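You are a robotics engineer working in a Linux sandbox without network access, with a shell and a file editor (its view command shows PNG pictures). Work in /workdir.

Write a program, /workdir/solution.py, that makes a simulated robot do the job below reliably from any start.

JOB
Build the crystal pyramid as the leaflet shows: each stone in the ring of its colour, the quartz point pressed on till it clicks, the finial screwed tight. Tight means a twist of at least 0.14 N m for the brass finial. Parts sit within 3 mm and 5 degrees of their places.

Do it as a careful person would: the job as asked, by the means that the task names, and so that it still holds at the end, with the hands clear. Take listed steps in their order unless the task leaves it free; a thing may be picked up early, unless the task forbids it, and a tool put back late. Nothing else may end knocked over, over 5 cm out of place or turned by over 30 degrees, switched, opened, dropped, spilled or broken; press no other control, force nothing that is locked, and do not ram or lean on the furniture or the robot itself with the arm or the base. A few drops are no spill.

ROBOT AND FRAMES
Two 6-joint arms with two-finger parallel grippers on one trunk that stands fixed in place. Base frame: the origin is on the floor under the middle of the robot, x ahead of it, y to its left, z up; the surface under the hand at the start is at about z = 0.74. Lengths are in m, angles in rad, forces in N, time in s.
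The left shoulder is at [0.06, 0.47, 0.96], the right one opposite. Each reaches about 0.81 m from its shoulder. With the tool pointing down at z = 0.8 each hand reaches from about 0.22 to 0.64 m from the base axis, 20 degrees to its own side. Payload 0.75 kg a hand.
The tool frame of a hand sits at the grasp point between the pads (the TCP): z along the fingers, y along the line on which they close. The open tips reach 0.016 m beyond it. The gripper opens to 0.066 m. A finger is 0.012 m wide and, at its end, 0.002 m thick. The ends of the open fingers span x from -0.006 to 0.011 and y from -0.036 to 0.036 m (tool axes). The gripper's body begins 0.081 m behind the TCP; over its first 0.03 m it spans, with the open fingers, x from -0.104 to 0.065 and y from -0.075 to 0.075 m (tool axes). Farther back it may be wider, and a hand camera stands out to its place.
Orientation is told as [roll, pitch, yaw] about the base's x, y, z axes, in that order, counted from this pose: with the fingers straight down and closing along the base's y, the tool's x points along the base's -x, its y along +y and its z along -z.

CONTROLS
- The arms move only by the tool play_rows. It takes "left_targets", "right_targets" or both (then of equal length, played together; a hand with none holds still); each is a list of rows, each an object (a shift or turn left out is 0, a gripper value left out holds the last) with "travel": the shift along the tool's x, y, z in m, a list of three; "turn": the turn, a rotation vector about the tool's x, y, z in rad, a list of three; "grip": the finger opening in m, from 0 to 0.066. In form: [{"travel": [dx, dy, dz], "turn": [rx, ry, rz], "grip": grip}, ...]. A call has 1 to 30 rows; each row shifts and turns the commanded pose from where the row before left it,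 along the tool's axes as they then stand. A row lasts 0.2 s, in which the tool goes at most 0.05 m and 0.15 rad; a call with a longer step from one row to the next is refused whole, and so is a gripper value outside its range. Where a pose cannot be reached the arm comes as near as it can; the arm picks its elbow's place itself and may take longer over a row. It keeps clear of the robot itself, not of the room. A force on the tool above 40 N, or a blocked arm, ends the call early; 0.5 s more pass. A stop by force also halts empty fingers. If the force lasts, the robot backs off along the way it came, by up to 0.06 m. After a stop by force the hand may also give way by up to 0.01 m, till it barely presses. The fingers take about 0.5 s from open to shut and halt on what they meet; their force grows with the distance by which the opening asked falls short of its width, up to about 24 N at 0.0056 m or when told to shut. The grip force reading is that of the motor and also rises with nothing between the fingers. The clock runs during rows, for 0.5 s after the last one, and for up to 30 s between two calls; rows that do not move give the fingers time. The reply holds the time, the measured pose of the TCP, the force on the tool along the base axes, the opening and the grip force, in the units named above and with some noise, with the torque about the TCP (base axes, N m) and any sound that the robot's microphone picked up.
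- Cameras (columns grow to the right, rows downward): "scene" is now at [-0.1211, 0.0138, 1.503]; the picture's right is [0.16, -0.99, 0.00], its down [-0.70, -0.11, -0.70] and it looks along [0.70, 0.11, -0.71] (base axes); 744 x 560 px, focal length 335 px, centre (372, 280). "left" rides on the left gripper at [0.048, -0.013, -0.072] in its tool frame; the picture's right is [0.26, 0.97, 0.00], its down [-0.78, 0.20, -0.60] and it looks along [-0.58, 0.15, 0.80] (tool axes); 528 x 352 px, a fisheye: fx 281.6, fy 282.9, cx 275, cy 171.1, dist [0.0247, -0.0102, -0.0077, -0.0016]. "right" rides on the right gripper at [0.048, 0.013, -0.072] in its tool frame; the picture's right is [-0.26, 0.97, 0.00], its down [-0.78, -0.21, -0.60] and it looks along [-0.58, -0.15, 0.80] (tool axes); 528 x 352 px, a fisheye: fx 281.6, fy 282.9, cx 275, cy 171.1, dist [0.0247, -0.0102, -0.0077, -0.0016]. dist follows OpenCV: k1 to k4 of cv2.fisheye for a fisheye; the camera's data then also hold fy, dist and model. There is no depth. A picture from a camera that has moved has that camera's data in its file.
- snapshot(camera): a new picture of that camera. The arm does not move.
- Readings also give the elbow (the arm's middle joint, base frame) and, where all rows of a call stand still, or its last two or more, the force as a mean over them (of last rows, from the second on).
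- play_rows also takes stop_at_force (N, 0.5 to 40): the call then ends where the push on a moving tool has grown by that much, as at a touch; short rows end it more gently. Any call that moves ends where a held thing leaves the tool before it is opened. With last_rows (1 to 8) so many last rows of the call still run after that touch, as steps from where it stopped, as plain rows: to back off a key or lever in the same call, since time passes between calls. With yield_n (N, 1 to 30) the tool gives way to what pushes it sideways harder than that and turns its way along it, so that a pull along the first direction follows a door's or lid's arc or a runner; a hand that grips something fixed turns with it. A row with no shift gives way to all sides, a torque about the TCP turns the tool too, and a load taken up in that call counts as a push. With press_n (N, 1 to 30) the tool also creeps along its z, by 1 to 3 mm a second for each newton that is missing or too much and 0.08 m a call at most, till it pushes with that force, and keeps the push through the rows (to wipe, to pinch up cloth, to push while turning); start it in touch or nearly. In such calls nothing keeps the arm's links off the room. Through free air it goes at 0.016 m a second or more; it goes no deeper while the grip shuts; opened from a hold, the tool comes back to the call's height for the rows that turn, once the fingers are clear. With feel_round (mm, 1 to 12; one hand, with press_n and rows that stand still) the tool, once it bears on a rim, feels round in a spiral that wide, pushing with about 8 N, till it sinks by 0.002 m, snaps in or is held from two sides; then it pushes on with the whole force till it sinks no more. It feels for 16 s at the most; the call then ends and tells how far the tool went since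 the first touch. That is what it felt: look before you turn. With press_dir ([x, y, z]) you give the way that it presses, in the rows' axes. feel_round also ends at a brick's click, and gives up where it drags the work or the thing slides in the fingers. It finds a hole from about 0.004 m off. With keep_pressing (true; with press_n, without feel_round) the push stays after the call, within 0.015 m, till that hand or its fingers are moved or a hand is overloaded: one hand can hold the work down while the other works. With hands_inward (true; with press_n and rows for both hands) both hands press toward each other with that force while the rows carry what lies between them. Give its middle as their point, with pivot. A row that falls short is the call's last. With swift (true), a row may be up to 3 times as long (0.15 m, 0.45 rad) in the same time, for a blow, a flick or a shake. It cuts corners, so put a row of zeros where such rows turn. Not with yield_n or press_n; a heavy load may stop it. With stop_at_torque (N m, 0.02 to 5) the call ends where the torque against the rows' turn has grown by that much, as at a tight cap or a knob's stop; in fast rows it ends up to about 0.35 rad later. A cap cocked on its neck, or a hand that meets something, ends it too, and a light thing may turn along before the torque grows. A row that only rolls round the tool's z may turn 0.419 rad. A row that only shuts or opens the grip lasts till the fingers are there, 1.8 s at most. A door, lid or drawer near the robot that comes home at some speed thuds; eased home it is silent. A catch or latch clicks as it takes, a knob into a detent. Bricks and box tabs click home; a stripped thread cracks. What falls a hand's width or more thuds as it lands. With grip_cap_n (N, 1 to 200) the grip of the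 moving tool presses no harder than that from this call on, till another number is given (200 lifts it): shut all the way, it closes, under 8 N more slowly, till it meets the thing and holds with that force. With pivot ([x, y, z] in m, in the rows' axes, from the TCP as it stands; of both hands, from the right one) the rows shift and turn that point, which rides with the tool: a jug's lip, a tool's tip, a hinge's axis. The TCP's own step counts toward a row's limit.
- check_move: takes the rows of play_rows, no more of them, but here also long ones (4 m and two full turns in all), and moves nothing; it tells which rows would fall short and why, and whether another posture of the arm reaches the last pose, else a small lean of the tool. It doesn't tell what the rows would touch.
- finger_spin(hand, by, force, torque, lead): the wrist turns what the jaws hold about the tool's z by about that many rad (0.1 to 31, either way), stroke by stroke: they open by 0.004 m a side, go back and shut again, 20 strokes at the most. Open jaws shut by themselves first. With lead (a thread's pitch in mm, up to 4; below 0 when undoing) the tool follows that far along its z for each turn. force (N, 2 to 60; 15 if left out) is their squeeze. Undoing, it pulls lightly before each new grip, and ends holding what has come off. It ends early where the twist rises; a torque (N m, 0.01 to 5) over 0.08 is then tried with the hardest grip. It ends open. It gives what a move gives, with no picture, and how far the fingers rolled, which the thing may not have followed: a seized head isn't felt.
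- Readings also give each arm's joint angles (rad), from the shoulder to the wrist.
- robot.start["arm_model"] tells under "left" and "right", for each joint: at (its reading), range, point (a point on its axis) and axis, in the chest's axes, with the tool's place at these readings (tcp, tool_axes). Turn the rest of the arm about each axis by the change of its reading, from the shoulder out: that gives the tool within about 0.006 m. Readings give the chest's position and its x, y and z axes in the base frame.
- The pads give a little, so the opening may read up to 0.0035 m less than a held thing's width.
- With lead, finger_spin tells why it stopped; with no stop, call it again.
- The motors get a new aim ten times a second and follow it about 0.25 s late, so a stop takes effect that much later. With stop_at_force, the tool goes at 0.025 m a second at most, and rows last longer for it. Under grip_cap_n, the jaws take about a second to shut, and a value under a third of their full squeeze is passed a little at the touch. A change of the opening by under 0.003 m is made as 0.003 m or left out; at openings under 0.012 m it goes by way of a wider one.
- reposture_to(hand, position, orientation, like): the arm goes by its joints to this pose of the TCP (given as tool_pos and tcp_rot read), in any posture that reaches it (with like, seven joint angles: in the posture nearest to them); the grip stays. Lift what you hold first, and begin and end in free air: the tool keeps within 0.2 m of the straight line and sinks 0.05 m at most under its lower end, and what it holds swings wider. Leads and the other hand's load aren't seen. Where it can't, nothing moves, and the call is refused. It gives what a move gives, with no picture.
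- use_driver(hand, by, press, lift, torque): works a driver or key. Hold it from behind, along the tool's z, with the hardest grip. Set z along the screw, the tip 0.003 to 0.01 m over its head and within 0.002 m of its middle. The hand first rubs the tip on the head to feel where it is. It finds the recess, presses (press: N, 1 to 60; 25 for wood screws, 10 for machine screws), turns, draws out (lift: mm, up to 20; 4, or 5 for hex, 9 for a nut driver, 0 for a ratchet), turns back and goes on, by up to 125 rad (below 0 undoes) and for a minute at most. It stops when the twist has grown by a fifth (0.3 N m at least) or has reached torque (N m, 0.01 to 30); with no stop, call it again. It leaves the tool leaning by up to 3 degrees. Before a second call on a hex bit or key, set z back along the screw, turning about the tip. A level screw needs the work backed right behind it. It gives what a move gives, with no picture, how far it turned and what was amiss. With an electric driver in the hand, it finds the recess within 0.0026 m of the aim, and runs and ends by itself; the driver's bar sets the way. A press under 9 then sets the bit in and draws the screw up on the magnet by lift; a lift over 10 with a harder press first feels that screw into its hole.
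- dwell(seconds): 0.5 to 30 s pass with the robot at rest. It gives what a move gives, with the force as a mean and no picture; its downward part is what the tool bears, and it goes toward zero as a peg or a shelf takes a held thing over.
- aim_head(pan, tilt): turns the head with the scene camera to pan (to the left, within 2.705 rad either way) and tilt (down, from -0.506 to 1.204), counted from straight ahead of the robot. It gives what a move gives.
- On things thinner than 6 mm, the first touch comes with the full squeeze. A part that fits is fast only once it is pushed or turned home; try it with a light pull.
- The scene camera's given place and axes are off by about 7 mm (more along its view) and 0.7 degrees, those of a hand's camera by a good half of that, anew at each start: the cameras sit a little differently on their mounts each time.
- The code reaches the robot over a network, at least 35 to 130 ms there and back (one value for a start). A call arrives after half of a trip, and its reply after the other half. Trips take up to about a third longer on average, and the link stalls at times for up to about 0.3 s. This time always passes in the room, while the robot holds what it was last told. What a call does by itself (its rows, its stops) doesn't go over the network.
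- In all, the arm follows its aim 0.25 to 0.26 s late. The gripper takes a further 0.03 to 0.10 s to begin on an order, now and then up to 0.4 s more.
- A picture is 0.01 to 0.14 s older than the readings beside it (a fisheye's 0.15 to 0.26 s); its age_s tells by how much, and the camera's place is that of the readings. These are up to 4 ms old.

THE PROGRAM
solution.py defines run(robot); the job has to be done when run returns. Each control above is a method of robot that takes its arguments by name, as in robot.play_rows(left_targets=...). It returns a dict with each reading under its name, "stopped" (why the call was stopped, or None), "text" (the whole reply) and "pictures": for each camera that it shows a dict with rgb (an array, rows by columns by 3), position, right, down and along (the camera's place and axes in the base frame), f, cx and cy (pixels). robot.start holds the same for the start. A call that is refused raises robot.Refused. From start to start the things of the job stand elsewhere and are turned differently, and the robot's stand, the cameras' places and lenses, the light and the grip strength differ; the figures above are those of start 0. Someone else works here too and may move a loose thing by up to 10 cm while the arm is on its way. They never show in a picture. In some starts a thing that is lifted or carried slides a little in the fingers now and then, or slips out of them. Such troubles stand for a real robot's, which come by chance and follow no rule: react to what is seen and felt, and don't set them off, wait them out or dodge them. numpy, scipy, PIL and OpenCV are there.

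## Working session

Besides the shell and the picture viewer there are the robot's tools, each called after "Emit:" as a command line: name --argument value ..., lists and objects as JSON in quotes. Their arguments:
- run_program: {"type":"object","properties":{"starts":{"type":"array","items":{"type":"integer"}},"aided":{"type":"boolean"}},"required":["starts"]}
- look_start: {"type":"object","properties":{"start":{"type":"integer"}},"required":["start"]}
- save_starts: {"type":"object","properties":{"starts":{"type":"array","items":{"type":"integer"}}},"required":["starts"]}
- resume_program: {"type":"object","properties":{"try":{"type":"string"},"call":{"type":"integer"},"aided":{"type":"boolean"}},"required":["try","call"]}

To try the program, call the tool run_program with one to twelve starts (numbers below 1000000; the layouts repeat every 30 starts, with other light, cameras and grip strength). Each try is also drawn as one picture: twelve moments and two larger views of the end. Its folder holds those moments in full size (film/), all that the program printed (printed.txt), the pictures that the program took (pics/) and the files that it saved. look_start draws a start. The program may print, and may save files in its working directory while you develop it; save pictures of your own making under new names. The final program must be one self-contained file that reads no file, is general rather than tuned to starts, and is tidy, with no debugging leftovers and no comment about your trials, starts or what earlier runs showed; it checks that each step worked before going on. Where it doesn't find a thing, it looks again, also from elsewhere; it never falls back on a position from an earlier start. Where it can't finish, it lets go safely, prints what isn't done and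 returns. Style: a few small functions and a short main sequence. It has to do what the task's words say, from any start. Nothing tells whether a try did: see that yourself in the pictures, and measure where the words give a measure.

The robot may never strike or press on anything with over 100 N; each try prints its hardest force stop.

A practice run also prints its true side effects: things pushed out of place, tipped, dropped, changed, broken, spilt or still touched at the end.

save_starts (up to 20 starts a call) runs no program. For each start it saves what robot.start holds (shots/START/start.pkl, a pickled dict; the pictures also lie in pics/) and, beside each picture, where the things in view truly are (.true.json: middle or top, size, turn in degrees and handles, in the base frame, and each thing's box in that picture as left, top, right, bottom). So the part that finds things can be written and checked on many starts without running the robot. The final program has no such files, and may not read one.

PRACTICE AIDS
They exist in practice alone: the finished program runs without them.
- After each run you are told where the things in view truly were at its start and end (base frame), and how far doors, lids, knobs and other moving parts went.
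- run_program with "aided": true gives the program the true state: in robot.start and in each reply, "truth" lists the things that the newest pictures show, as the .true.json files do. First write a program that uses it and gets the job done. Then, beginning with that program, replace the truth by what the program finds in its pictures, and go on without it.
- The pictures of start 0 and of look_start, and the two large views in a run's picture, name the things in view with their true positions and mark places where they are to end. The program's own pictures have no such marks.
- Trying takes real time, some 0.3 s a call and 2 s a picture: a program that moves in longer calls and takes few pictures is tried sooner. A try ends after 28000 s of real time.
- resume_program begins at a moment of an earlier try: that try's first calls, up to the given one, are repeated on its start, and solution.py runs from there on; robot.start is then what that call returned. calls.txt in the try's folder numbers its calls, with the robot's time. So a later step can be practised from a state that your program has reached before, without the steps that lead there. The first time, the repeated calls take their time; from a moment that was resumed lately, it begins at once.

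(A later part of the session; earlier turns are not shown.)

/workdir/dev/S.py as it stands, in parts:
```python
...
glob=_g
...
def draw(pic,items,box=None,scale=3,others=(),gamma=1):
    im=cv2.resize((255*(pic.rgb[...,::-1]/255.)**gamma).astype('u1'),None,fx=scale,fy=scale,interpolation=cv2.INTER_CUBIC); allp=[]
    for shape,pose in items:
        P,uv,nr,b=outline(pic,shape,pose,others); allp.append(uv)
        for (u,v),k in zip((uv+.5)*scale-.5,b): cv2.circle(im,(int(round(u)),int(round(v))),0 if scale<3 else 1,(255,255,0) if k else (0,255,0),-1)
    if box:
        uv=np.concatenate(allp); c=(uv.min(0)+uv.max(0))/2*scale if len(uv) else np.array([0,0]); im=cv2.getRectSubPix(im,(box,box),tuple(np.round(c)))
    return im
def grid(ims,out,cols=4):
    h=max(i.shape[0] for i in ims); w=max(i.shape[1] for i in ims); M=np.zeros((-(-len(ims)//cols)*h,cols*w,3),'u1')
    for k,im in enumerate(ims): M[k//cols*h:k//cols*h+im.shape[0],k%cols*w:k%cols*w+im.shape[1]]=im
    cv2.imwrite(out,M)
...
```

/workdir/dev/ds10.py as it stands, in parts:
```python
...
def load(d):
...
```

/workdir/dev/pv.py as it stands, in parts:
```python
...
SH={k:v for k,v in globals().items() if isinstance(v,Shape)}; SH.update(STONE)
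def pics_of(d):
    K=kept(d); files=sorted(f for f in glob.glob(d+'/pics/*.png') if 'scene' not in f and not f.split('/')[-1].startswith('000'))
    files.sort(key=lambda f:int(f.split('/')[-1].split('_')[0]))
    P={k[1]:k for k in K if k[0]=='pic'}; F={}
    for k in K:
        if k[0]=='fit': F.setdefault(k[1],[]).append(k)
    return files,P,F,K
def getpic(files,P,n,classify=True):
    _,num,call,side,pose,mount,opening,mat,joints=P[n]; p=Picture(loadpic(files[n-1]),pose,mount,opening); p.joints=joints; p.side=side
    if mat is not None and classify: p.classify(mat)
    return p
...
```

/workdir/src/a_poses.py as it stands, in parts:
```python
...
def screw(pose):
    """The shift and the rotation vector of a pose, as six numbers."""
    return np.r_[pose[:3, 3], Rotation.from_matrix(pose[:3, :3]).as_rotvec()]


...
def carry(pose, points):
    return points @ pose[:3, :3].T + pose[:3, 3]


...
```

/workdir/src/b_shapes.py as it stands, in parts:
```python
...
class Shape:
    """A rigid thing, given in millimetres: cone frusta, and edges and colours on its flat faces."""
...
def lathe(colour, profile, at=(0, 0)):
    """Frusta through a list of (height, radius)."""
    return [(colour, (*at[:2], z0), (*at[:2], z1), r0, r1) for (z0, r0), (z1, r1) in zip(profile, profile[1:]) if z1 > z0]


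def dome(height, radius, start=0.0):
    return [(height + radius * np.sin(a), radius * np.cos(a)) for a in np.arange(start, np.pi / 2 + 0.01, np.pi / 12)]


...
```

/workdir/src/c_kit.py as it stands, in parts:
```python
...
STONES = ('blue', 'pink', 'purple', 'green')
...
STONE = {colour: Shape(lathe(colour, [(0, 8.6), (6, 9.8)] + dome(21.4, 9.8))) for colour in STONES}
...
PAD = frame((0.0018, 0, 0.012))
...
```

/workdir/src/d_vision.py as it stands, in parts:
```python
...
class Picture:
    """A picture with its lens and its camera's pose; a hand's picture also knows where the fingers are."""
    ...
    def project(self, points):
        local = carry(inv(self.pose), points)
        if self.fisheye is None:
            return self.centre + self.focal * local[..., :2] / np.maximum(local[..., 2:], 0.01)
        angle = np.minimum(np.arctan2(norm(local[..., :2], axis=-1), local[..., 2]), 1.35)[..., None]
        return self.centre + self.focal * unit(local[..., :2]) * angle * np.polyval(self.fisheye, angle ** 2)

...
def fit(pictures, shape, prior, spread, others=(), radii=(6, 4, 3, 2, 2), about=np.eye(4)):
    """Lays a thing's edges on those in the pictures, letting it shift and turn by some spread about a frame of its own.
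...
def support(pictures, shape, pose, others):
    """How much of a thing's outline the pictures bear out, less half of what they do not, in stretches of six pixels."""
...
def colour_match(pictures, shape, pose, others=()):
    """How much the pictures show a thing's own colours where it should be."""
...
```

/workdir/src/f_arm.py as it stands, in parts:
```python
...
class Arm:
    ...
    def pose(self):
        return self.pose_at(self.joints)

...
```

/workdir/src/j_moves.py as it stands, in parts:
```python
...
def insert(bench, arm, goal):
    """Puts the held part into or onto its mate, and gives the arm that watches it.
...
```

View /tmp/v.png

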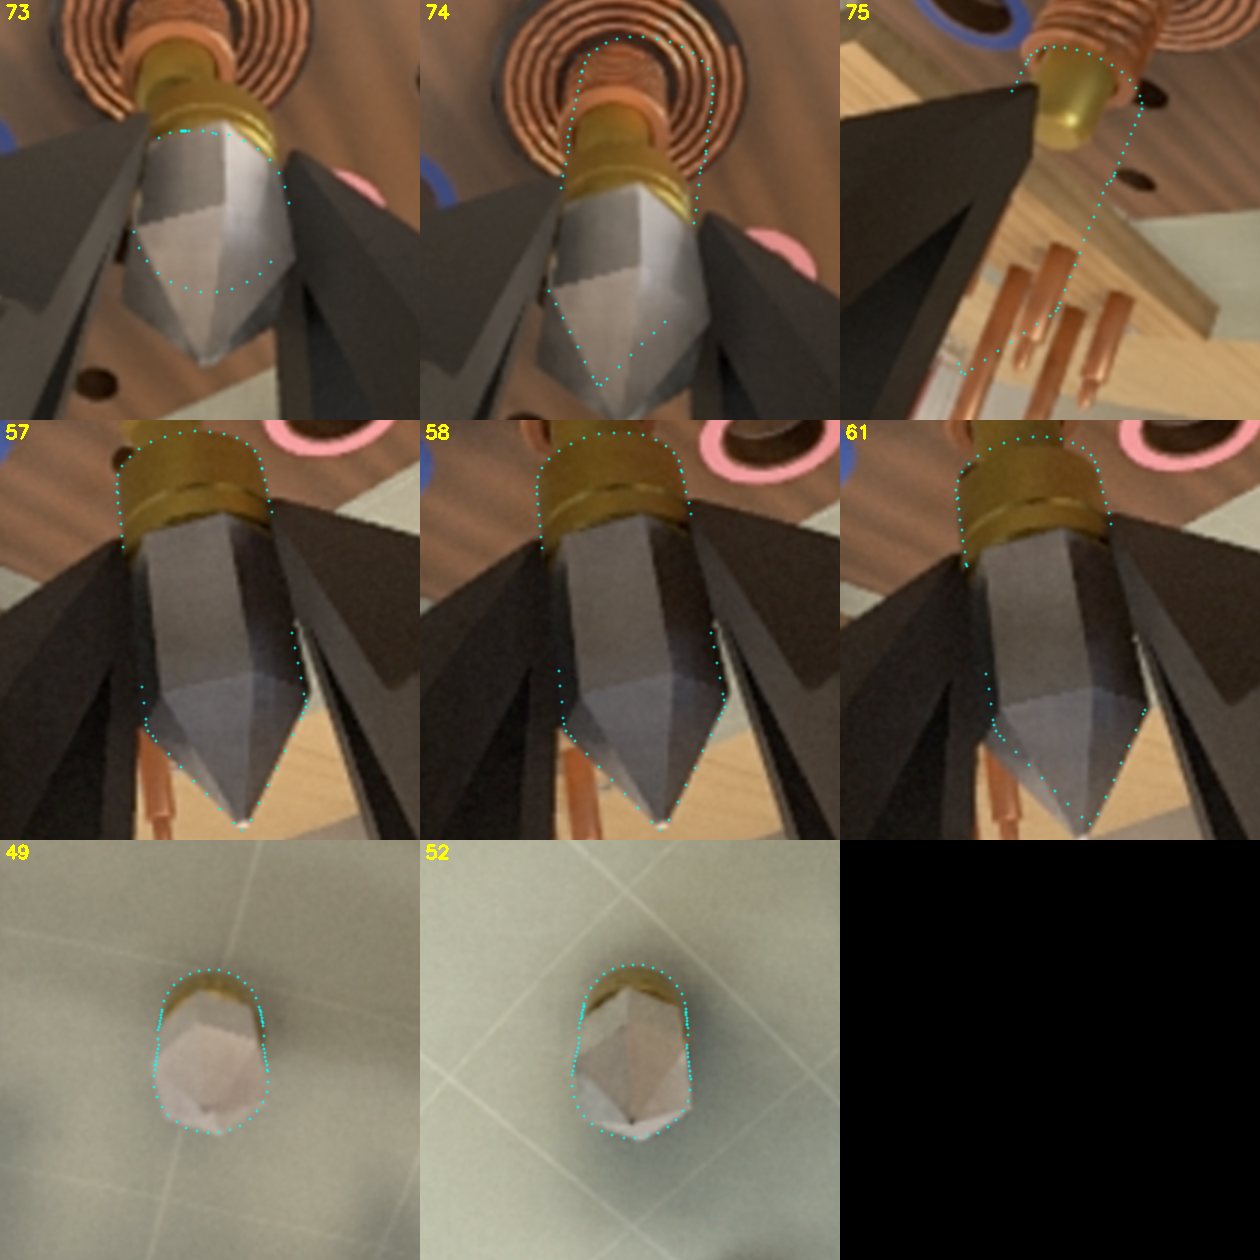

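```bash
cd /workdir && cat dev/held.py | cut -c1-220; cat > dev/rivals.py <<'EOF'
import sys; sys.path.insert(0,'/workdir/dev')
from pv import *
class O:
    def __init__(s,n,p): s.shape,s.pose=SH[n],p
OUT=[]
for d in sorted(glob.glob('/workdir/runs/%s_start*'%sys.argv[1])):
    files,P,F,K=pics_of(d)
    for n,fs in F.items():
        if n==0: continue
        first=[f for f in fs if len(f[8])==6 and abs(f[8][1]-0.0003)<1e-9 and abs(f[8][4]-0.04)<1e-9]
        if not first: continue
        a=first[0]; riv=[f for f in fs if abs(f[8][1]-0.0003)<1e-9 and f[8][4]>0.1 and f[5]>0.5]
        if not riv: continue
        p=getpic(files,P,n); p.pose=a[6]; sh=SH[a[2]]; others=[O(x,q) for x,q in a[7] if x]
        s0=support([p],sh,a[4],others); S=[support([p],sh,f[4],others) for f in riv]; b=riv[int(np.argmax(S))]
        if max(S)>s0+6:
            pads=p.pose@inv(p.mount)@PAD; e=screw(inv(pads)@b[4]@inv(a[4])@pads)*1e3
            ims=[draw(p,[(sh,f[4])],None,2,gamma=0.8) for f in (a,b)]; c=tuple(np.round(p.project(carry(a[4],sh.skin)).mean(0)*2))
            ims=[cv2.getRectSubPix(i,(300,340),c) for i in ims]
            OUT.append((d[-3:],n,a[2],a[5],b[5],s0,max(S),colour_match([p],sh,a[4],others),colour_match([p],sh,b[4],others),e,ims))
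pickle.dump(OUT,open('/tmp/riv.pkl','wb'))
for k,o in enumerate(OUT): print(k,*o[:3],'q %.2f %.2f s %.0f %.0f c %.2f %.2f'%o[3:9],'x %.1f z %.1f sw %.0f'%(o[9][0],o[9][2],o[9][4]))
EOF
timeout 560 python3 dev/rivals.py 018 | head -120
```

```text
"""collects the in-hand fits: held(run) -> list of (dir, number, picture, shape name, first guess, result, quality, others, tool pose)"""
import sys; sys.path.insert(0,'/workdir/dev')
from S import *
def shape_of(n): return STONE[n] if n in STONE else globals()[n]
class O:
    def __init__(s,n,p): s.shape,s.pose=(HAND if n=='HAND' else shape_of(n)),p
def picture_of(d,P):
    _,num,call,side,pose,mount,opening,mat,joints=P
    files=sorted((f for f in glob.glob(d+'/pics/*.png') if 'scene' not in f and not f.split('/')[-1].startswith('000')),key=lambda f:int(f.split('/')[-1].split('_')[0])); f=files[num-1]
    p=Picture(loadpic(f),pose,mount,opening); p.classify(mat); p.side=side; return p
def held(d):
    K=kept(d); pics={k[1]:k for k in K if k[0]=='pic'}
    for k in K:
        if k[0]=='fit' and abs(k[8][1]-0.0003)<1e-9 and abs(k[8][0]-0.001)<1e-9: yield k,pics[k[1]]
if __name__=='__main__':
    import collections
    Q=collections.defaultdict(list)
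    for d in sorted(glob.glob('/workdir/runs/01[57]_start*')):
        for k,P in held(d): Q[k[2]].append((k[5],d[-12:],k[1]))
    for n,q in Q.items():
        v=np.array([x[0] for x in q]); print(n,len(v),np.percentile(v,[0,2,5,10,25,50,90]))
0 124 45 DISC q 0.50 0.67 s 19 42 c 0.95 0.95 x -2.3 z -1.3 sw 243
1 124 53 COIL q 0.60 0.72 s 20 32 c 0.66 0.70 x -1.3 z 1.7 sw -22
2 124 60 TALL_POST q 0.87 0.88 s 46 55 c 0.92 0.93 x -0.4 z 0.4 sw 4
3 124 118 purple q 0.71 0.78 s 16 24 c 0.68 0.66 x -0.1 z -0.0 sw 83
4 124 137 green q 0.71 0.83 s 16 24 c 0.93 0.93 x -1.7 z 0.5 sw 147
5 124 157 SHORT_POST q 0.68 0.75 s 23 30 c 0.86 0.90 x -0.0 z 0.9 sw -8
6 124 161 SHORT_POST q 0.77 0.73 s 19 26 c 0.92 0.92 x -0.6 z 0.8 sw 7
7 124 167 SHORT_POST q 0.58 0.68 s 12 19 c 0.93 0.93 x -0.8 z 0.7 sw 16
8 127 60 TALL_POST q 0.85 0.89 s 52 58 c 0.95 0.95 x 0.3 z -0.5 sw 1
9 127 85 purple q 0.69 0.78 s 15 24 c 0.61 0.70 x -0.8 z 1.6 sw 129
10 139 59 TALL_POST q 0.76 0.77 s 52 60 c 0.95 0.95 x 0.3 z -0.4 sw -0
11 139 64 TALL_POST q 0.46 0.72 s 20 44 c 0.87 0.93 x 0.7 z 7.8 sw 4
12 139 65 TALL_POST q 0.68 0.71 s 34 42 c 0.94 0.94 x -0.1 z 0.4 sw -0
13 139 75 blue q 0.82 0.86 s 26 32 c 0.91 0.94 x -0.0 z -0.5 sw 44
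14 139 78 pink q 0.64 0.81 s 12 24 c 0.76 0.76 x 0.6 z -0.9 sw 89
15 139 124 green q 0.70 0.82 s 18 26 c 0.97 0.97 x 0.5 z -0.6 sw 64
16 141 76 TALL_POST q 0.67 0.68 s 40 48 c 0.95 0.95 x 0.1 z -0.3 sw 1
17 141 77 TALL_POST q 0.68 0.73 s 37 46 c 0.95 0.95 x 1.2 z 0.3 sw 32
18 141 90 blue q 0.65 0.75 s 14 31 c 0.86 0.87 x -0.3 z 0.2 sw 230
19 141 93 blue q 0.76 0.91 s 24 33 c 0.82 0.82 x 0.9 z -1.2 sw -135
20 141 114 SHORT_POST q 0.43 0.51 s 8 18 c 0.91 0.92 x 1.9 z -1.3 sw 78
21 141 122 SHORT_POST q 0.37 0.51 s 5 12 c 0.81 0.91 x -1.9 z -0.1 sw -75
22 141 134 SHORT_POST q 0.70 0.75 s 18 25 c 0.92 0.93 x 0.6 z -1.4 sw -18
23 141 149 PYRAMID q 0.73 0.79 s 135 160 c 0.81 0.82 x -3.2 z 7.2 sw -41
24 142 67 TALL_POST q 0.82 0.86 s 46 53 c 0.95 0.95 x 0.5 z -0.8 sw -2
25 142 71 TALL_POST q 0.77 0.80 s 42 52 c 0.95 0.95 x 0.5 z -0.8 sw -1
26 142 90 blue q 0.74 0.80 s 14 28 c 0.87 0.87 x 0.2 z -0.6 sw 73
27 142 97 pink q 0.65 0.67 s 16 22 c 0.85 0.86 x -0.2 z -0.1 sw 125
28 142 104 pink q 0.64 0.80 s 13 30 c 0.74 0.74 x -0.4 z 0.1 sw -142
29 143 24 DISC q 0.64 0.72 s 32 50 c 0.94 0.94 x -0.6 z -3.2 sw 251
30 143 73 QUARTZ q 0.66 0.62 s 14 22 c 0.82 0.82 x -0.7 z 1.9 sw 24
31 143 74 QUARTZ q 0.62 0.70 s 18 27 c 0.76 0.42 x 4.4 z 11.2 sw 535
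32 143 125 TALL_POST q 0.74 0.84 s 38 48 c 0.94 0.95 x 0.3 z 1.1 sw 6
33 143 163 SHORT_POST q 0.60 0.75 s 14 22 c 0.93 0.93 x -1.0 z 1.4 sw 17
34 143 168 SHORT_POST q 0.62 0.70 s 12 18 c 0.93 0.93 x -0.8 z 2.1 sw -3
35 143 181 PYRAMID q 0.71 0.70 s 138 145 c 0.98 0.98 x -0.1 z 0.1 sw 2
36 145 70 TALL_POST q 0.78 0.77 s 36 44 c 0.95 0.95 x 0.2 z -0.5 sw -5
37 145 78 blue q 0.72 0.83 s 16 33 c 0.92 0.92 x 0.9 z -1.6 sw 81
38 145 114 purple q 0.79 0.82 s 20 26 c 0.93 0.93 x 0.6 z -1.0 sw 6
39 145 157 PYRAMID q 0.74 0.75 s 116 122 c 0.87 0.87 x -0.1 z 0.2 sw 1
40 146 68 TALL_POST q 0.85 0.85 s 50 58 c 0.95 0.95 x 0.2 z -0.4 sw 1
41 146 90 pink q 0.82 0.80 s 19 26 c 0.80 0.80 x 0.5 z -0.8 sw 22
42 146 97 green q 0.81 0.89 s 22 33 c 0.88 0.88 x 1.0 z -1.3 sw 15
43 147 65 TALL_POST q 0.79 0.82 s 49 56 c 0.95 0.95 x 0.5 z -0.8 sw -3
44 147 72 TALL_POST q 0.84 0.87 s 48 58 c 0.95 0.95 x 0.6 z -1.0 sw -3
45 147 88 blue q 0.76 0.81 s 18 32 c 0.84 0.83 x 0.7 z -1.4 sw 96
46 147 98 pink q 0.71 0.88 s 16 30 c 0.90 0.88 x 1.6 z -2.3 sw 61
47 147 146 SHORT_POST q 0.70 0.70 s 14 22 c 0.90 0.91 x -0.4 z 0.1 sw 9
48 147 155 SHORT_POST q 0.79 0.83 s 16 24 c 0.93 0.93 x 0.2 z -1.0 sw -26
49 147 164 SHORT_POST q 0.74 0.80 s 18 26 c 0.93 0.93 x 0.4 z -1.6 sw -26
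50 147 218 PYRAMID q 0.79 0.86 s 142 158 c 0.94 0.98 x -2.0 z 3.0 sw 29
51 149 42 DISC q 0.37 0.85 s 10 68 c 0.95 0.95 x 0.9 z 5.3 sw 8
52 149 49 COIL q 0.75 0.78 s 26 38 c 0.87 0.86 x -0.6 z 0.5 sw -32
53 149 92 TALL_POST q 0.61 0.85 s 18 48 c 0.93 0.95 x -0.7 z 8.2 sw 0
54 149 97 blue q 0.82 0.85 s 22 28 c 0.94 0.94 x 0.9 z -1.3 sw -3
55 149 133 SHORT_POST q 0.76 0.80 s 22 32 c 0.93 0.93 x 0.4 z -0.7 sw -8
56 149 134 SHORT_POST q 0.62 0.64 s 10 17 c 0.92 0.92 x 1.0 z 1.0 sw 89
57 149 143 TIE q 0.58 0.78 s 38 64 c 0.94 0.94 x -1.3 z 4.6 sw 34
58 149 164 TIE q 0.51 0.56 s 22 36 c 0.67 0.66 x -0.5 z 0.7 sw 88
59 149 200 PYRAMID q 0.81 0.81 s 200 208 c 0.86 0.86 x 0.1 z -0.1 sw -1
60 154 59 QUARTZ q 0.66 0.77 s 24 34 c 0.54 0.53 x -0.5 z 0.8 sw 56
61 154 62 QUARTZ q 0.63 0.73 s 26 33 c 0.49 0.51 x 2.3 z -4.3 sw -111
62 154 186 PYRAMID q 0.83 0.85 s 152 161 c 0.98 0.98 x -2.0 z 3.4 sw 18
63 157 36 SPINDLE q 0.66 0.75 s 8 16 c 0.90 0.90 x 0.5 z -0.6 sw -13
64 157 161 PYRAMID q 0.74 0.75 s 150 160 c 0.81 0.82 x 0.1 z -0.1 sw -1
```

```bash
cd /workdir && cat > dev/rv.py <<'EOF'
import sys; sys.path.insert(0,'/workdir/dev')
from S import *
O=pickle.load(open('/tmp/riv.pkl','rb')); ims=[]
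for k in map(int,sys.argv[1:]):
    for j,i in enumerate(O[k][-1]): i=i.copy(); cv2.putText(i,'%d %s'%(k,'ab'[j]),(5,18),0,0.6,(0,255,255),2); ims.append(i)
grid(ims,'/tmp/v.png',4)
EOF
python3 dev/rv.py 4 18 19 26 37 46 0 29
```

```text
(no output)
```

View /tmp/v.png

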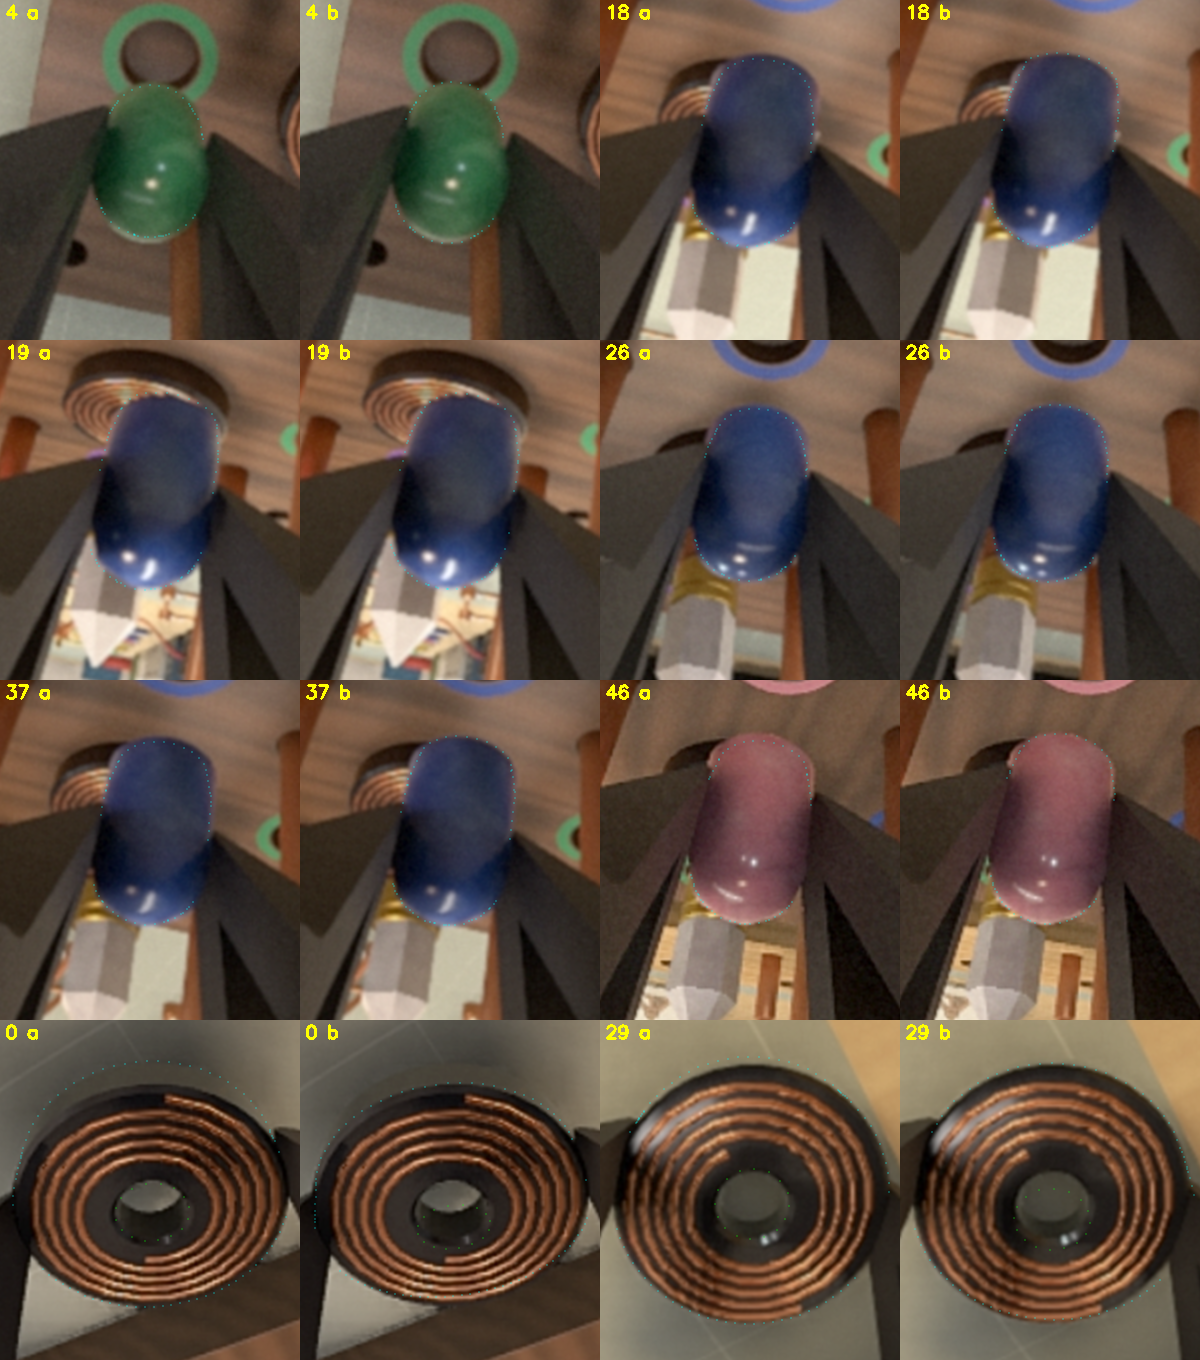

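```bash
cd /workdir && for r in 017 018; do python3 dev/ins.py $r > /tmp/ins$r.txt; python3 - <<EOF
import collections,re
C=collections.defaultdict(list)
for l in open('/tmp/ins$r.txt'):
    w=l.split(); n=w[2] if w[2] not in ('blue','pink','purple','green') else 'stone'
    C[n].append((l.count(' L '), 'FITTED' in l, 'P(' in l and n not in('quartz',)))
print('$r',{n:(len(v),sum(x[0] for x in v),sum(not x[1] for x in v)) for n,v in C.items()})
EOF
done; grep -h -E "blue|pink|purple|green" /tmp/ins018.txt | grep -v "l FITTED\|l T([^)]*) FITTED" | cut -c1-210; python3 - <<'EOF'
import json,glob
f=sorted(glob.glob('/workdir/shots/*/pics/*scene.true.json'))[0]; t=json.load(open(f))
for x in (t if isinstance(t,list) else t.get('things',t)): print({k:v for k,v in x.items() if k in('name','size')})
EOF
```

```text
017 {'spindle': (12, 3, 1), 'disc': (12, 0, 0), 'coil': (12, 0, 4), 'quartz': (12, 6, 0), 'tall': (47, 17, 3), 'stone': (44, 30, 5), 'short': (40, 11, 0), 'tie': (12, 0, 4), 'pyramid': (10, 0, 1), 'finial': (10, 0, 2)}
018 {'spindle': (12, 3, 0), 'disc': (12, 0, 0), 'coil': (12, 1, 0), 'quartz': (14, 4, 2), 'tall': (48, 12, 0), 'stone': (55, 33, 9), 'short': (48, 12, 0), 'tie': (19, 0, 8), 'pyramid': (12, 0, 2), 'finial': (11, 0, 4)}
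124 442 pink st l T(2.2,0.3 z27 F4) L T(-0.5,0.7 z20 F-2) FITTED [-0.2 0.7 -0.6 -4.2 -2.6 0.]
124 476 purple  l the purple stone has slipped out of the fi
124 544 purple  l the purple stone sits askew in the fingers
124 624 green s l the green stone sits askew in the fingers
127 411 purple  l the purple stone sits askew in the fingers
127 490 green s l T(0.8,-0.7 z25 F1) L T(-0.3,1.1 z27 F1) L T(-0.7,-0. z25 F-2) L FITTED [0.4 0.6 0.1 -11.5 2.4 -0.]
139 359 pink st l T(1.1,-0.7 z26 F2) L T(0.8,-1.7 z26 F2) L T(1.2,-0.2 z24 F-1) L T(1.,-1.4 z28 F2) L T(0.9,-2.1 z26 F2) L FITTED [0.4 -0.8 0.8 6. 7.1 0.]
139 425 purple  l the purple stone has slipped out of the fi
141 394 blue st l T(0.8,-0.2 z24 F2) L T(-0.4,2.3 z21 F-1) FITTED [-0.8 0.2 0.8 -1.3 -6.6 -0.]
142 380 blue st l T(0.1,-0.4 z26 F3) L FITTED [-0.9 -0.2 0.8 2.5 -7.4 -0.]
142 414 pink st l T(0.2,0.5 z25 F3) L T(1.4,-0.7 z26 F4) L T(1.7,-1.3 z27 F2) L FITTED [-0.2 -1. 1. 8.8 -1.8 0.]
142 464 purple  l T(-0.4,-0.8 z25 F4) L T(2.6,-2.7 z26 F2) L FITTED [-0.1 -0. 0.2 -0.9 1.6 0.]
143 572 pink st l T(-0.1,1. z25 F-0) L T(0.4,1. z27 F-1) L T(-0.7,-0.3 z24 F-3) L T(-0.,1. z20 F8) FITTED [0.4 -0.5 0.7 4.2 1.8 -0.]
145 363 blue st l T(0.1,-0.1 z25 F3) L T(0.7,-1.5 z26 F3) L T(0.8,-2.6 z26 F2) L FITTED [-0.7 0.3 0.7 -2.7 -4.2 0.]
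145 413 pink st l T(0.5,-1.6 z27 F6) L the pink stone sits askew in the fingers
145 504 purple  l T(2.9,-1.2 z25 F1) L FITTED [-0.4 -0.5 0.1 4.9 -3.9 -0.]
146 392 pink st l T(2.5,-1.9 z27 F3) L FITTED [0.3 -0.5 0.8 3.5 1.5 -0.]
146 452 green s r T(0.8,1.9 z26 F2) L T(1.2,0.5 z26 F1) L T(0.7,2.1 z26 F2) L FITTED [0.3 0.4 0.8 -1.5 0.5 0.]
147 421 blue st l T(-0.3,1.7 z25 F-0) L T(1.1,-0.1 z28 F5) L FITTED [-0.9 -0.1 1.1 1.6 -6.7 -0.]
147 464 pink st l the pink stone sits askew in the fingers
147 594 green s l the green stone has slipped out of the fin
154 503 pink st l T(0.7,0.6 z26 F3) L T(1.8,-1.9 z27 F3) L the pink stone has slipped out of the fing
157 453 green s l t(z23) L FITTED [0.6 0.5 0.3 -3.3 4.8 0.]
{'name': 'walnut plinth', 'size': [0.184, 0.184, 0.026]}
{'name': 'tall copper post', 'size': [0.012, 0.012, 0.113]}
{'name': 'tall copper post', 'size': [0.012, 0.012, 0.113]}
{'name': 'tall copper post', 'size': [0.012, 0.012, 0.113]}
{'name': 'tall copper post', 'size': [0.012, 0.012, 0.113]}
{'name': 'short copper post', 'size': [0.012, 0.012, 0.063]}
{'name': 'short copper post', 'size': [0.012, 0.012, 0.063]}
{'name': 'short copper post', 'size': [0.012, 0.012, 0.063]}
{'name': 'short copper post', 'size': [0.012, 0.012, 0.063]}
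{'name': 'brass spindle', 'size': [0.012, 0.012, 0.061]}
{'name': 'black spiral disc', 'size': [0.05, 0.048, 0.01]}
{'name': 'copper coil', 'size': [0.019, 0.018, 0.024]}
{'name': 'purple stone', 'size': [0.02, 0.02, 0.031]}
{'name': 'green stone', 'size': [0.02, 0.02, 0.031]}
{'name': 'blue stone', 'size': [0.02, 0.02, 0.031]}
{'name': 'pink stone', 'size': [0.02, 0.02, 0.031]}
```

```bash
cd /workdir && cat src/b_shapes.py | sed -n 1,163p
```

```text
# ---------------------------------------------------------------------------------------------- shapes

class Shape:
    """A rigid thing, given in millimetres: cone frusta, and edges and colours on its flat faces."""

    def __init__(self, solids=(), marks=(), spots=(), slab=None):
        self.colours = [solid[0] for solid in solids]
        self.solids = np.array([np.r_[a, b, ra, rb] for _, a, b, ra, rb in solids]).reshape(-1, 8) * MM
        self.marks = np.concatenate([np.zeros((0, 6)), *marks]) * MM
        self.rims = np.concatenate([np.zeros((0, 6)), *map(rim_edges, self.solids)])
        self.skin = np.concatenate([np.zeros((0, 3)), *map(skin_points, self.solids)])
        self.spots = [(colour, np.array(place) * MM) for colour, place in spots]
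        self.blocks = [] if slab is None else [box_planes(*slab[:4], 0, slab[4]) * (1, 1, 1, MM)]
        if slab is not None:
            self.skin = np.r_[self.skin, block_points(*np.array(slab) * MM)]
        if not spots:
            self.spots = [(colour, place) for colour, solid in zip(self.colours, self.solids) for place in core_points(solid)]

    def hides(self, eye, rays, margin):
        return meets_solids(self.solids, eye, rays, margin) | meets_blocks(self.blocks, eye, rays)


def lathe(colour, profile, at=(0, 0)):
    """Frusta through a list of (height, radius)."""
    return [(colour, (*at[:2], z0), (*at[:2], z1), r0, r1) for (z0, r0), (z1, r1) in zip(profile, profile[1:]) if z1 > z0]


def dome(height, radius, start=0.0):
    return [(height + radius * np.sin(a), radius * np.cos(a)) for a in np.arange(start, np.pi / 2 + 0.01, np.pi / 12)]


def circle(centre, radius, count=20):
    """Edge samples: rows of place and direction."""
    around = ring(1.0, count)
    return np.c_[centre + radius * around, np.cross((0, 0, 1), around)]


def polygon(corners, count=24):
    steps = np.linspace(0.04, 0.96, count)[:, None]
    return np.concatenate([np.c_[a + steps * (b - a), np.tile(unit(b - a), (count, 1))]
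                           for a, b in zip(np.array(corners, float), np.roll(corners, -1, 0))])


def axes_of(solid):
    axis = unit(solid[3:6] - solid[:3])
    across = unit(np.cross(axis, (0, 1, 0) if abs(axis[2]) > 0.9 else (0, 0, 1)))
    return np.array([across, np.cross(axis, across), axis])


def rim_edges(solid):
    axes = axes_of(solid)
    rims = [(end, circle(0, radius, int(radius / 0.0003) + 1)) for end, radius in ((solid[:3], solid[6]), (solid[3:6], solid[7]))]
    return np.concatenate([np.c_[end + rim[:, :3] @ axes, rim[:, 3:] @ axes] for end, rim in rims])


def sections(solid, spacing):
    count = int(norm(solid[3:6] - solid[:3]) / spacing) + 1
    for share in (np.arange(count) + 0.5) / count:
        yield solid[:3] + share * (solid[3:6] - solid[:3]), solid[6] + share * (solid[7] - solid[6])


def skin_points(solid):
    return np.concatenate([middle + ring(radius, 5 + int(radius / 0.0015)) @ axes_of(solid) for middle, radius in sections(solid, 0.005)])


def core_points(solid):
    return np.concatenate([middle + ring(0.7 * radius, int(radius / 0.002)) @ axes_of(solid) if radius > 0.007 else middle[None]
                           for middle, radius in sections(solid, 0.012)])


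def slab_points(x0, x1, y0, y1, top, spacing=0.007):
    xs, ys = np.meshgrid(*[np.linspace(a, b, int((b - a) / spacing) + 2) for a, b in ((x0, x1), (y0, y1))])
    return np.c_[xs.ravel(), ys.ravel(), np.full(xs.size, top)]


def block_points(x0, x1, y0, y1, top):
    lid = slab_points(x0, x1, y0, y1, top)
    rim = lid[np.isin(lid[:, 0], (x0, x1)) | np.isin(lid[:, 1], (y0, y1))]
    return np.concatenate([lid] + [rim * (1, 1, share) for share in (0.1, 0.4, 0.7)])


def meets_solids(solids, eye, rays, margin=0.0):
    """Tells which of the stretches from eye to eye + ray pass through a frustum."""
    span = solids[:, 3:6] - solids[:, :3]
    length, axis, start = norm(span, axis=1), unit(span), eye - solids[:, :3]
    slope = (solids[:, 7] - solids[:, 6]) / length
    height, rise = (start * axis).sum(1), rays @ axis.T + 1e-12
    radius = solids[:, 6] + slope * height + margin
    a = (rays * rays).sum(1)[:, None] - rise ** 2 * (1 + slope ** 2)
    b = rays @ start.T - rise * (height + slope * radius)
    c = (start * start).sum(1) - height ** 2 - radius ** 2
    ends = (-margin - height) / rise, (length + margin - height) / rise
    first, last = np.maximum(np.minimum(*ends), 0), np.minimum(np.maximum(*ends), 1)
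    nearest = np.clip(-b / (a + 1e-15), first, last)
    inside = np.min([(a * t + 2 * b) * t + c for t in (first, last, nearest)], 0) < 0
    return (inside & (first < last)).any(1)


def side_edges(solid, eye):
    """The two lines along which a frustum's outline runs, seen from the eye."""
    axes, span = axes_of(solid), solid[3:6] - solid[:3]
    x, y, z = axes @ (eye - solid[:3])
    touch = (solid[6] + (solid[7] - solid[6]) / norm(span) * z) / max(np.hypot(x, y), 1e-9)
    if abs(touch) >= 1:
        return np.zeros((0, 6))
    angles = np.arctan2(y, x) + np.array([1, -1]) * np.arccos(touch)
    out = np.c_[np.cos(angles), np.sin(angles)] @ axes[:2]
    return np.concatenate([np.c_[middle + radius * out, unit(span + (solid[7] - solid[6]) * out)]
                           for middle, radius in sections(solid, 0.002)])


def box_planes(x0, x1, y0, y1, z0, z1):
    """A box as rows of outward normal and offset, in millimetres."""
    return np.c_[np.r_[-np.eye(3), np.eye(3)], [-x0, -y0, -z0, x1, y1, z1]]


def box_edges(box):
    """Points along the edges of a box that is given in millimetres."""
    points = np.array(list(itertools.product(*(np.linspace(*box[k:k + 2], 7) for k in (0, 2, 4)))))
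    return points[((points == box[::2]) | (points == box[1::2])).sum(1) >= 2] * MM


HAND_BOXES = [(-21, 21, -76, 76, -112, -81), (-32, 36, -40, 40, -260, -94), (20, 50, -17, 17, -92, -81), (-106, -20, -30, 30, -150, -100)]
FINGER_BOXES = [(-8, 12, -22, 22, -5, 17), (-20, 28, -40, 40, -81, -25)]
CAMERA_BOX = (-8, 8, -8, 8, -18, -3)
MOUNTS = {1: frame((0.0483, -0.0128, -0.0724), (-0.544, -0.4186, 1.2642)),
          -1: frame((0.0483, 0.0128, -0.0724), (-0.4487, -0.5822, 1.759))}
HAND_EDGES = np.concatenate([*map(box_edges, HAND_BOXES), *(carry(mount, box_edges(CAMERA_BOX))[::3] for mount in MOUNTS.values())])


def hand_blocks(opening, side=1):
    """The left (1) or right (-1) hand as convex blocks in the tool frame; the first four are the fingers."""
    blocks = []
    for finger in (1, -1):
        inner = (0, -1, -0.1, -1.3)
        wedge = [inner, (-1, 0, 0.365, 7.4), (1, 0, 0.39, 11.6), (0, 1, 0.47, 10.4), *box_planes(-25, 30, -1, 26, -81, 17)]
        knuckle = [inner, (1, 0, 0.9, 0), *box_planes(-20, 30.5, 0, 26, -81, -24)]
        for planes in (np.array(wedge, float), np.array(knuckle, float)):
            planes[:, 3] += planes[:, 1] * opening / 2 / MM
            blocks.append(planes * (1, finger, 1, 1))
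    camera = box_planes(*CAMERA_BOX)[:, :3] @ MOUNTS[side][:3, :3].T
    blocks += [*(box_planes(*box) for box in HAND_BOXES), np.c_[camera, box_planes(*CAMERA_BOX)[:, 3] + camera @ MOUNTS[side][:3, 3] / MM]]
    return [planes * (1, 1, 1, MM) / norm(planes[:, :3], axis=1, keepdims=True) for planes in blocks]


def meets_blocks(blocks, eye, rays, margin=0.0):
    """Tells which of the stretches from eye to eye + ray pass through a convex block."""
    met = np.zeros(len(rays), bool)
    for planes in blocks:
        rate = rays @ planes[:, :3].T + 1e-12
        crossing = (planes[:, 3] + margin - planes[:, :3] @ eye) / rate
        met |= np.where(rate < 0, crossing, 0).max(1).clip(0) < np.where(rate > 0, crossing, 1).min(1).clip(None, 1)
    return met


def gaps_to_blocks(blocks, points):
    return np.min([(points @ planes[:, :3].T - planes[:, 3]).max(1) for planes in blocks], 0)


HAND = Shape()
HAND.blocks, HAND.skin = hand_blocks(0.02), np.concatenate([HAND_EDGES, *map(box_edges, FINGER_BOXES)])
```

```bash
cd /workdir && cat > dev/stone_set.py <<'EOF'
import sys; sys.path.insert(0,'/workdir/dev')
from pv import *
OUT=[]
for d in sorted(glob.glob('/workdir/runs/018_start*')):
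    files,P,F,K=pics_of(d); last={}
    for n in sorted(F):
        if n==0: continue
        fs=[f for f in F[n] if f[2] in STONE]
        if not fs: continue
        f=fs[0]; sp=f[8]
        kind='hand' if abs(sp[1]-0.0003)<1e-9 else 'table' if sp[0]==0.01 and sp[3]==0.002 else 'seat' if sp[0]==0.0012 else 'land' if sp[0]==0.0015 else None
        if kind is None or f[5]<0.5 or norm(f[4][:3,3]-f[6][:3,3])>0.16: continue
        first=kind=='hand' and last.get(f[2])=='table'; last[f[2]]=kind
        if kind=='hand' and not first: continue
        p=getpic(files,P,n); p.pose=f[6]
        OUT.append((d[-3:],n,kind,f,p))
import collections; print(collections.Counter(o[2] for o in OUT))
pickle.dump([(a,b,c,f,dict(p.__dict__,light=None)) for a,b,c,f,p in OUT],open('/tmp/stones.pkl','wb'))
EOF
python3 dev/stone_set.py; ls -la /tmp/stones.pkl; cat > /tmp/look.py <<'EOF'
import sys; sys.path.insert(0,'/workdir/dev')
from pv import *
D=pickle.load(open('/tmp/stones.pkl','rb')); ims=[]
for kind,ks in (('table',(0,9,18,27)),('hand',(1,10,19,28)),('land',(0,7,14,21))):
    S=[o for o in D if o[2]==kind]
    for k in ks:
        a,b,c,f,dd=S[k]; p=Picture.__new__(Picture); p.__dict__.update(dd); ims.append(draw(p,[(STONE[f[2]],f[4])],340,3.3 if kind!='table' else 5,gamma=0.7))
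grid(ims,'/tmp/v.png',4)
EOF
python3 /tmp/look.py
```

```text
Counter({'table': 90, 'hand': 67, 'land': 33, 'seat': 19})
-rw-r--r-- 1 agent agent 545063127 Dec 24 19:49 /tmp/stones.pkl
```

View /tmp/v.png

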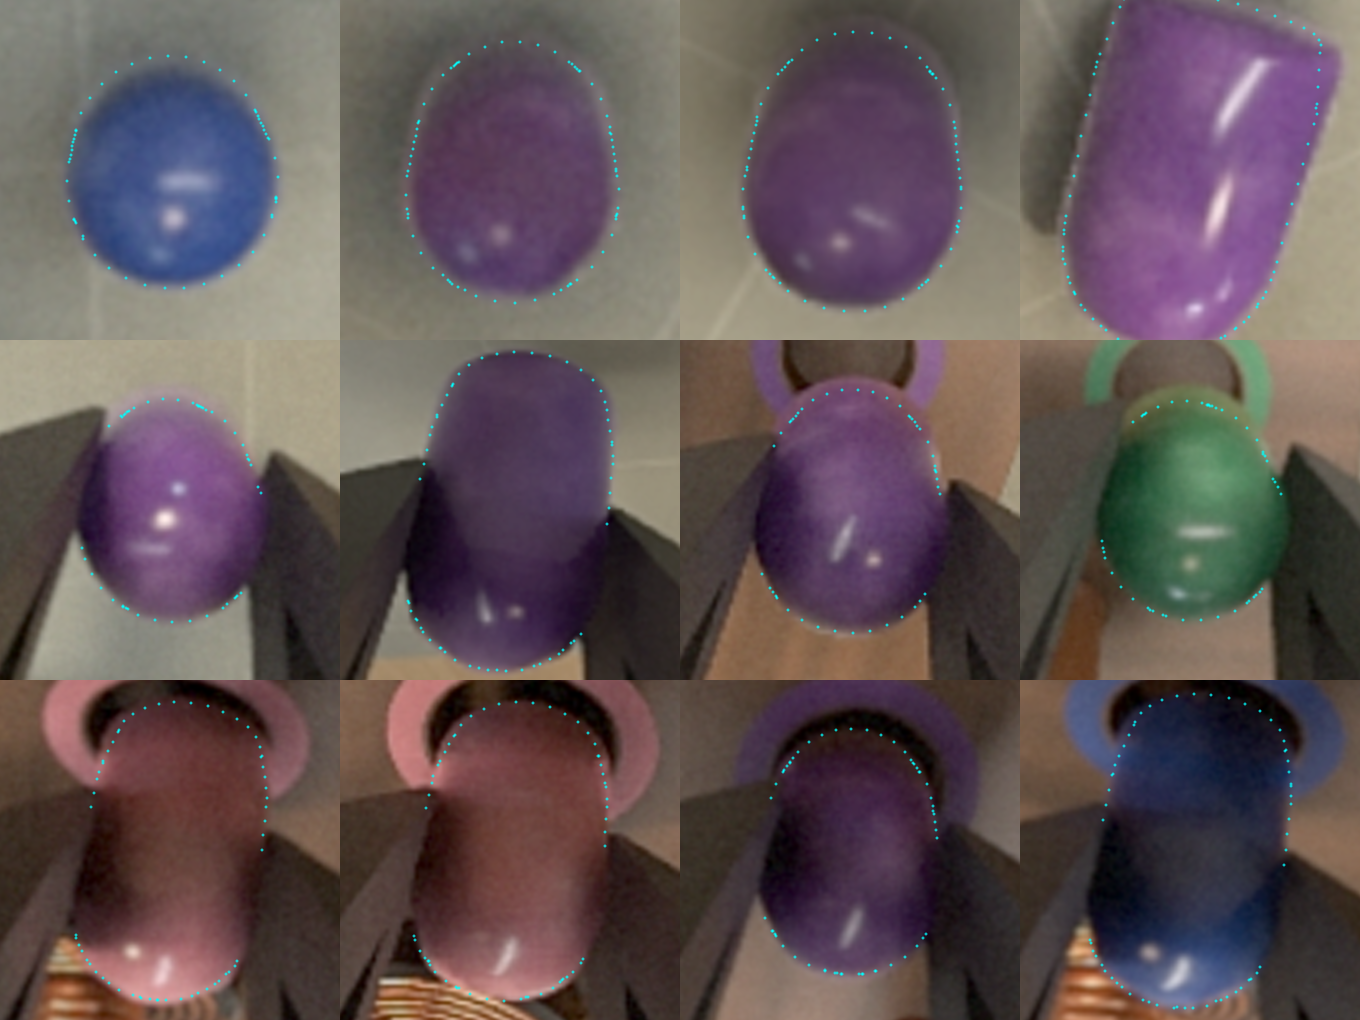

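```bash
cd /workdir && cat > /tmp/prof.py <<'EOF'
import sys; sys.path.insert(0,'/workdir/dev')
from pv import *
D=pickle.load(open('/tmp/stones.pkl','rb'))
class O:
    def __init__(s,n,p): s.shape,s.pose=SH[n],p
PS=[]
for a,b,c,f,dd in D:
    p=Picture.__new__(Picture); p.__dict__.update(dd); p.light=cv2.GaussianBlur((p.rgb.astype('f4') / 128) ** 2.2, (0, 0), 0.7); PS.append((c,f,p))
del D
for r0,h1,r,H in ((8.6,6,9.8,31.2),(9.3,1,10,31),(9,1.2,9.9,31),(9.0,1,10.1,31.2),(8.6,1.5,9.9,31),(9.5,0.7,9.8,31)):
    S_={c:Shape(lathe(c,[(0,r0),(h1,r)]+dome(H-r,r))) for c in STONES}; R=collections.defaultdict(list)
    for c,f,p in PS:
        others=[O(x,q) for x,q in f[7] if x]; about=inv(f[3])@p.pose@inv(p.mount)@PAD if c=='hand' else np.eye(4)
        pose,q,_=fit([p],S_[f[2]],f[3],f[8],others,(12,8,6,4,3,2,2),about)
        tool=p.pose@inv(p.mount); R[c].append(np.r_[q,support([p],S_[f[2]],pose,others),tool[:3,:3].T@(pose[:3,3]-f[4][:3,3])*1e3,tool[:3,:3].T@(pose[:3,3]-f[3][:3,3])*1e3])
    print((r0,h1,r,H))
    for c in R: print('   ',c.ljust(6),np.mean(R[c],0))
EOF
python3 /tmp/prof.py
```

```text
(8.6, 6, 9.8, 31.2)
    table  [ 0.86 24.92  0.01 -0.01 -0.04 -0.46 -0.15  0.24]
    hand   [ 0.79 21.33  0.01 -0.   -0.01  0.2   0.01 -0.64]
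    land   [ 0.75 20.67  0.    0.    0.    0.29 -0.09 -0.12]
    seat   [ 0.86 18.82 -0.   -0.    0.01 -0.86 -0.03 -0.29]
(9.3, 1, 10, 31)
    table  [ 0.79 23.53  0.07 -0.   -0.09 -0.4  -0.14  0.18]
    hand   [ 0.83 24.4  -0.29 -0.    0.07 -0.1   0.   -0.57]
    land   [ 0.75 21.26 -0.42  0.01  0.17 -0.14 -0.07  0.05]
    seat   [ 0.87 19.95 -0.23  0.02  0.13 -1.09 -0.01 -0.17]
(9, 1.2, 9.9, 31)
    table  [ 0.79 23.57  0.1  -0.01 -0.2  -0.37 -0.15  0.08]
    hand   [ 0.83 24.54 -0.13 -0.02 -0.08  0.06 -0.02 -0.71]
    land   [ 0.77 21.94 -0.31  0.02  0.1  -0.03 -0.07 -0.02]
    seat   [ 0.87 19.5  -0.18  0.01  0.05 -1.04 -0.01 -0.24]
(9.0, 1, 10.1, 31.2)
    table  [ 0.79 23.14  0.12 -0.01  0.03 -0.35 -0.15  0.3 ]
    hand   [ 0.82 24.18 -0.39  0.02  0.29 -0.2   0.02 -0.34]
    land   [ 0.74 21.48 -0.09  0.09  0.    0.2   0.   -0.12]
    seat   [ 0.86 20.13 -0.16  0.02  0.24 -1.02 -0.01 -0.05]
(8.6, 1.5, 9.9, 31)
    table  [ 0.79 23.09  0.04 -0.01 -0.12 -0.43 -0.15  0.16]
    hand   [ 0.82 24.07  0.   -0.04 -0.14  0.19 -0.03 -0.78]
    land   [ 0.77 21.21 -0.26 -0.    0.07  0.03 -0.09 -0.05]
    seat   [ 0.87 19.39 -0.18  0.02  0.05 -1.04 -0.01 -0.24]
(9.5, 0.7, 9.8, 31)
    table  [ 0.81 24.44  0.05 -0.01 -0.18 -0.42 -0.15  0.1 ]
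    hand   [ 0.83 25.1  -0.3   0.   -0.05 -0.11  0.01 -0.69]
    land   [ 0.76 22.79 -0.49  0.08  0.21 -0.2  -0.    0.09]
    seat   [ 0.86 18.71 -0.12  0.02 -0.03 -0.98 -0.01 -0.33]
```

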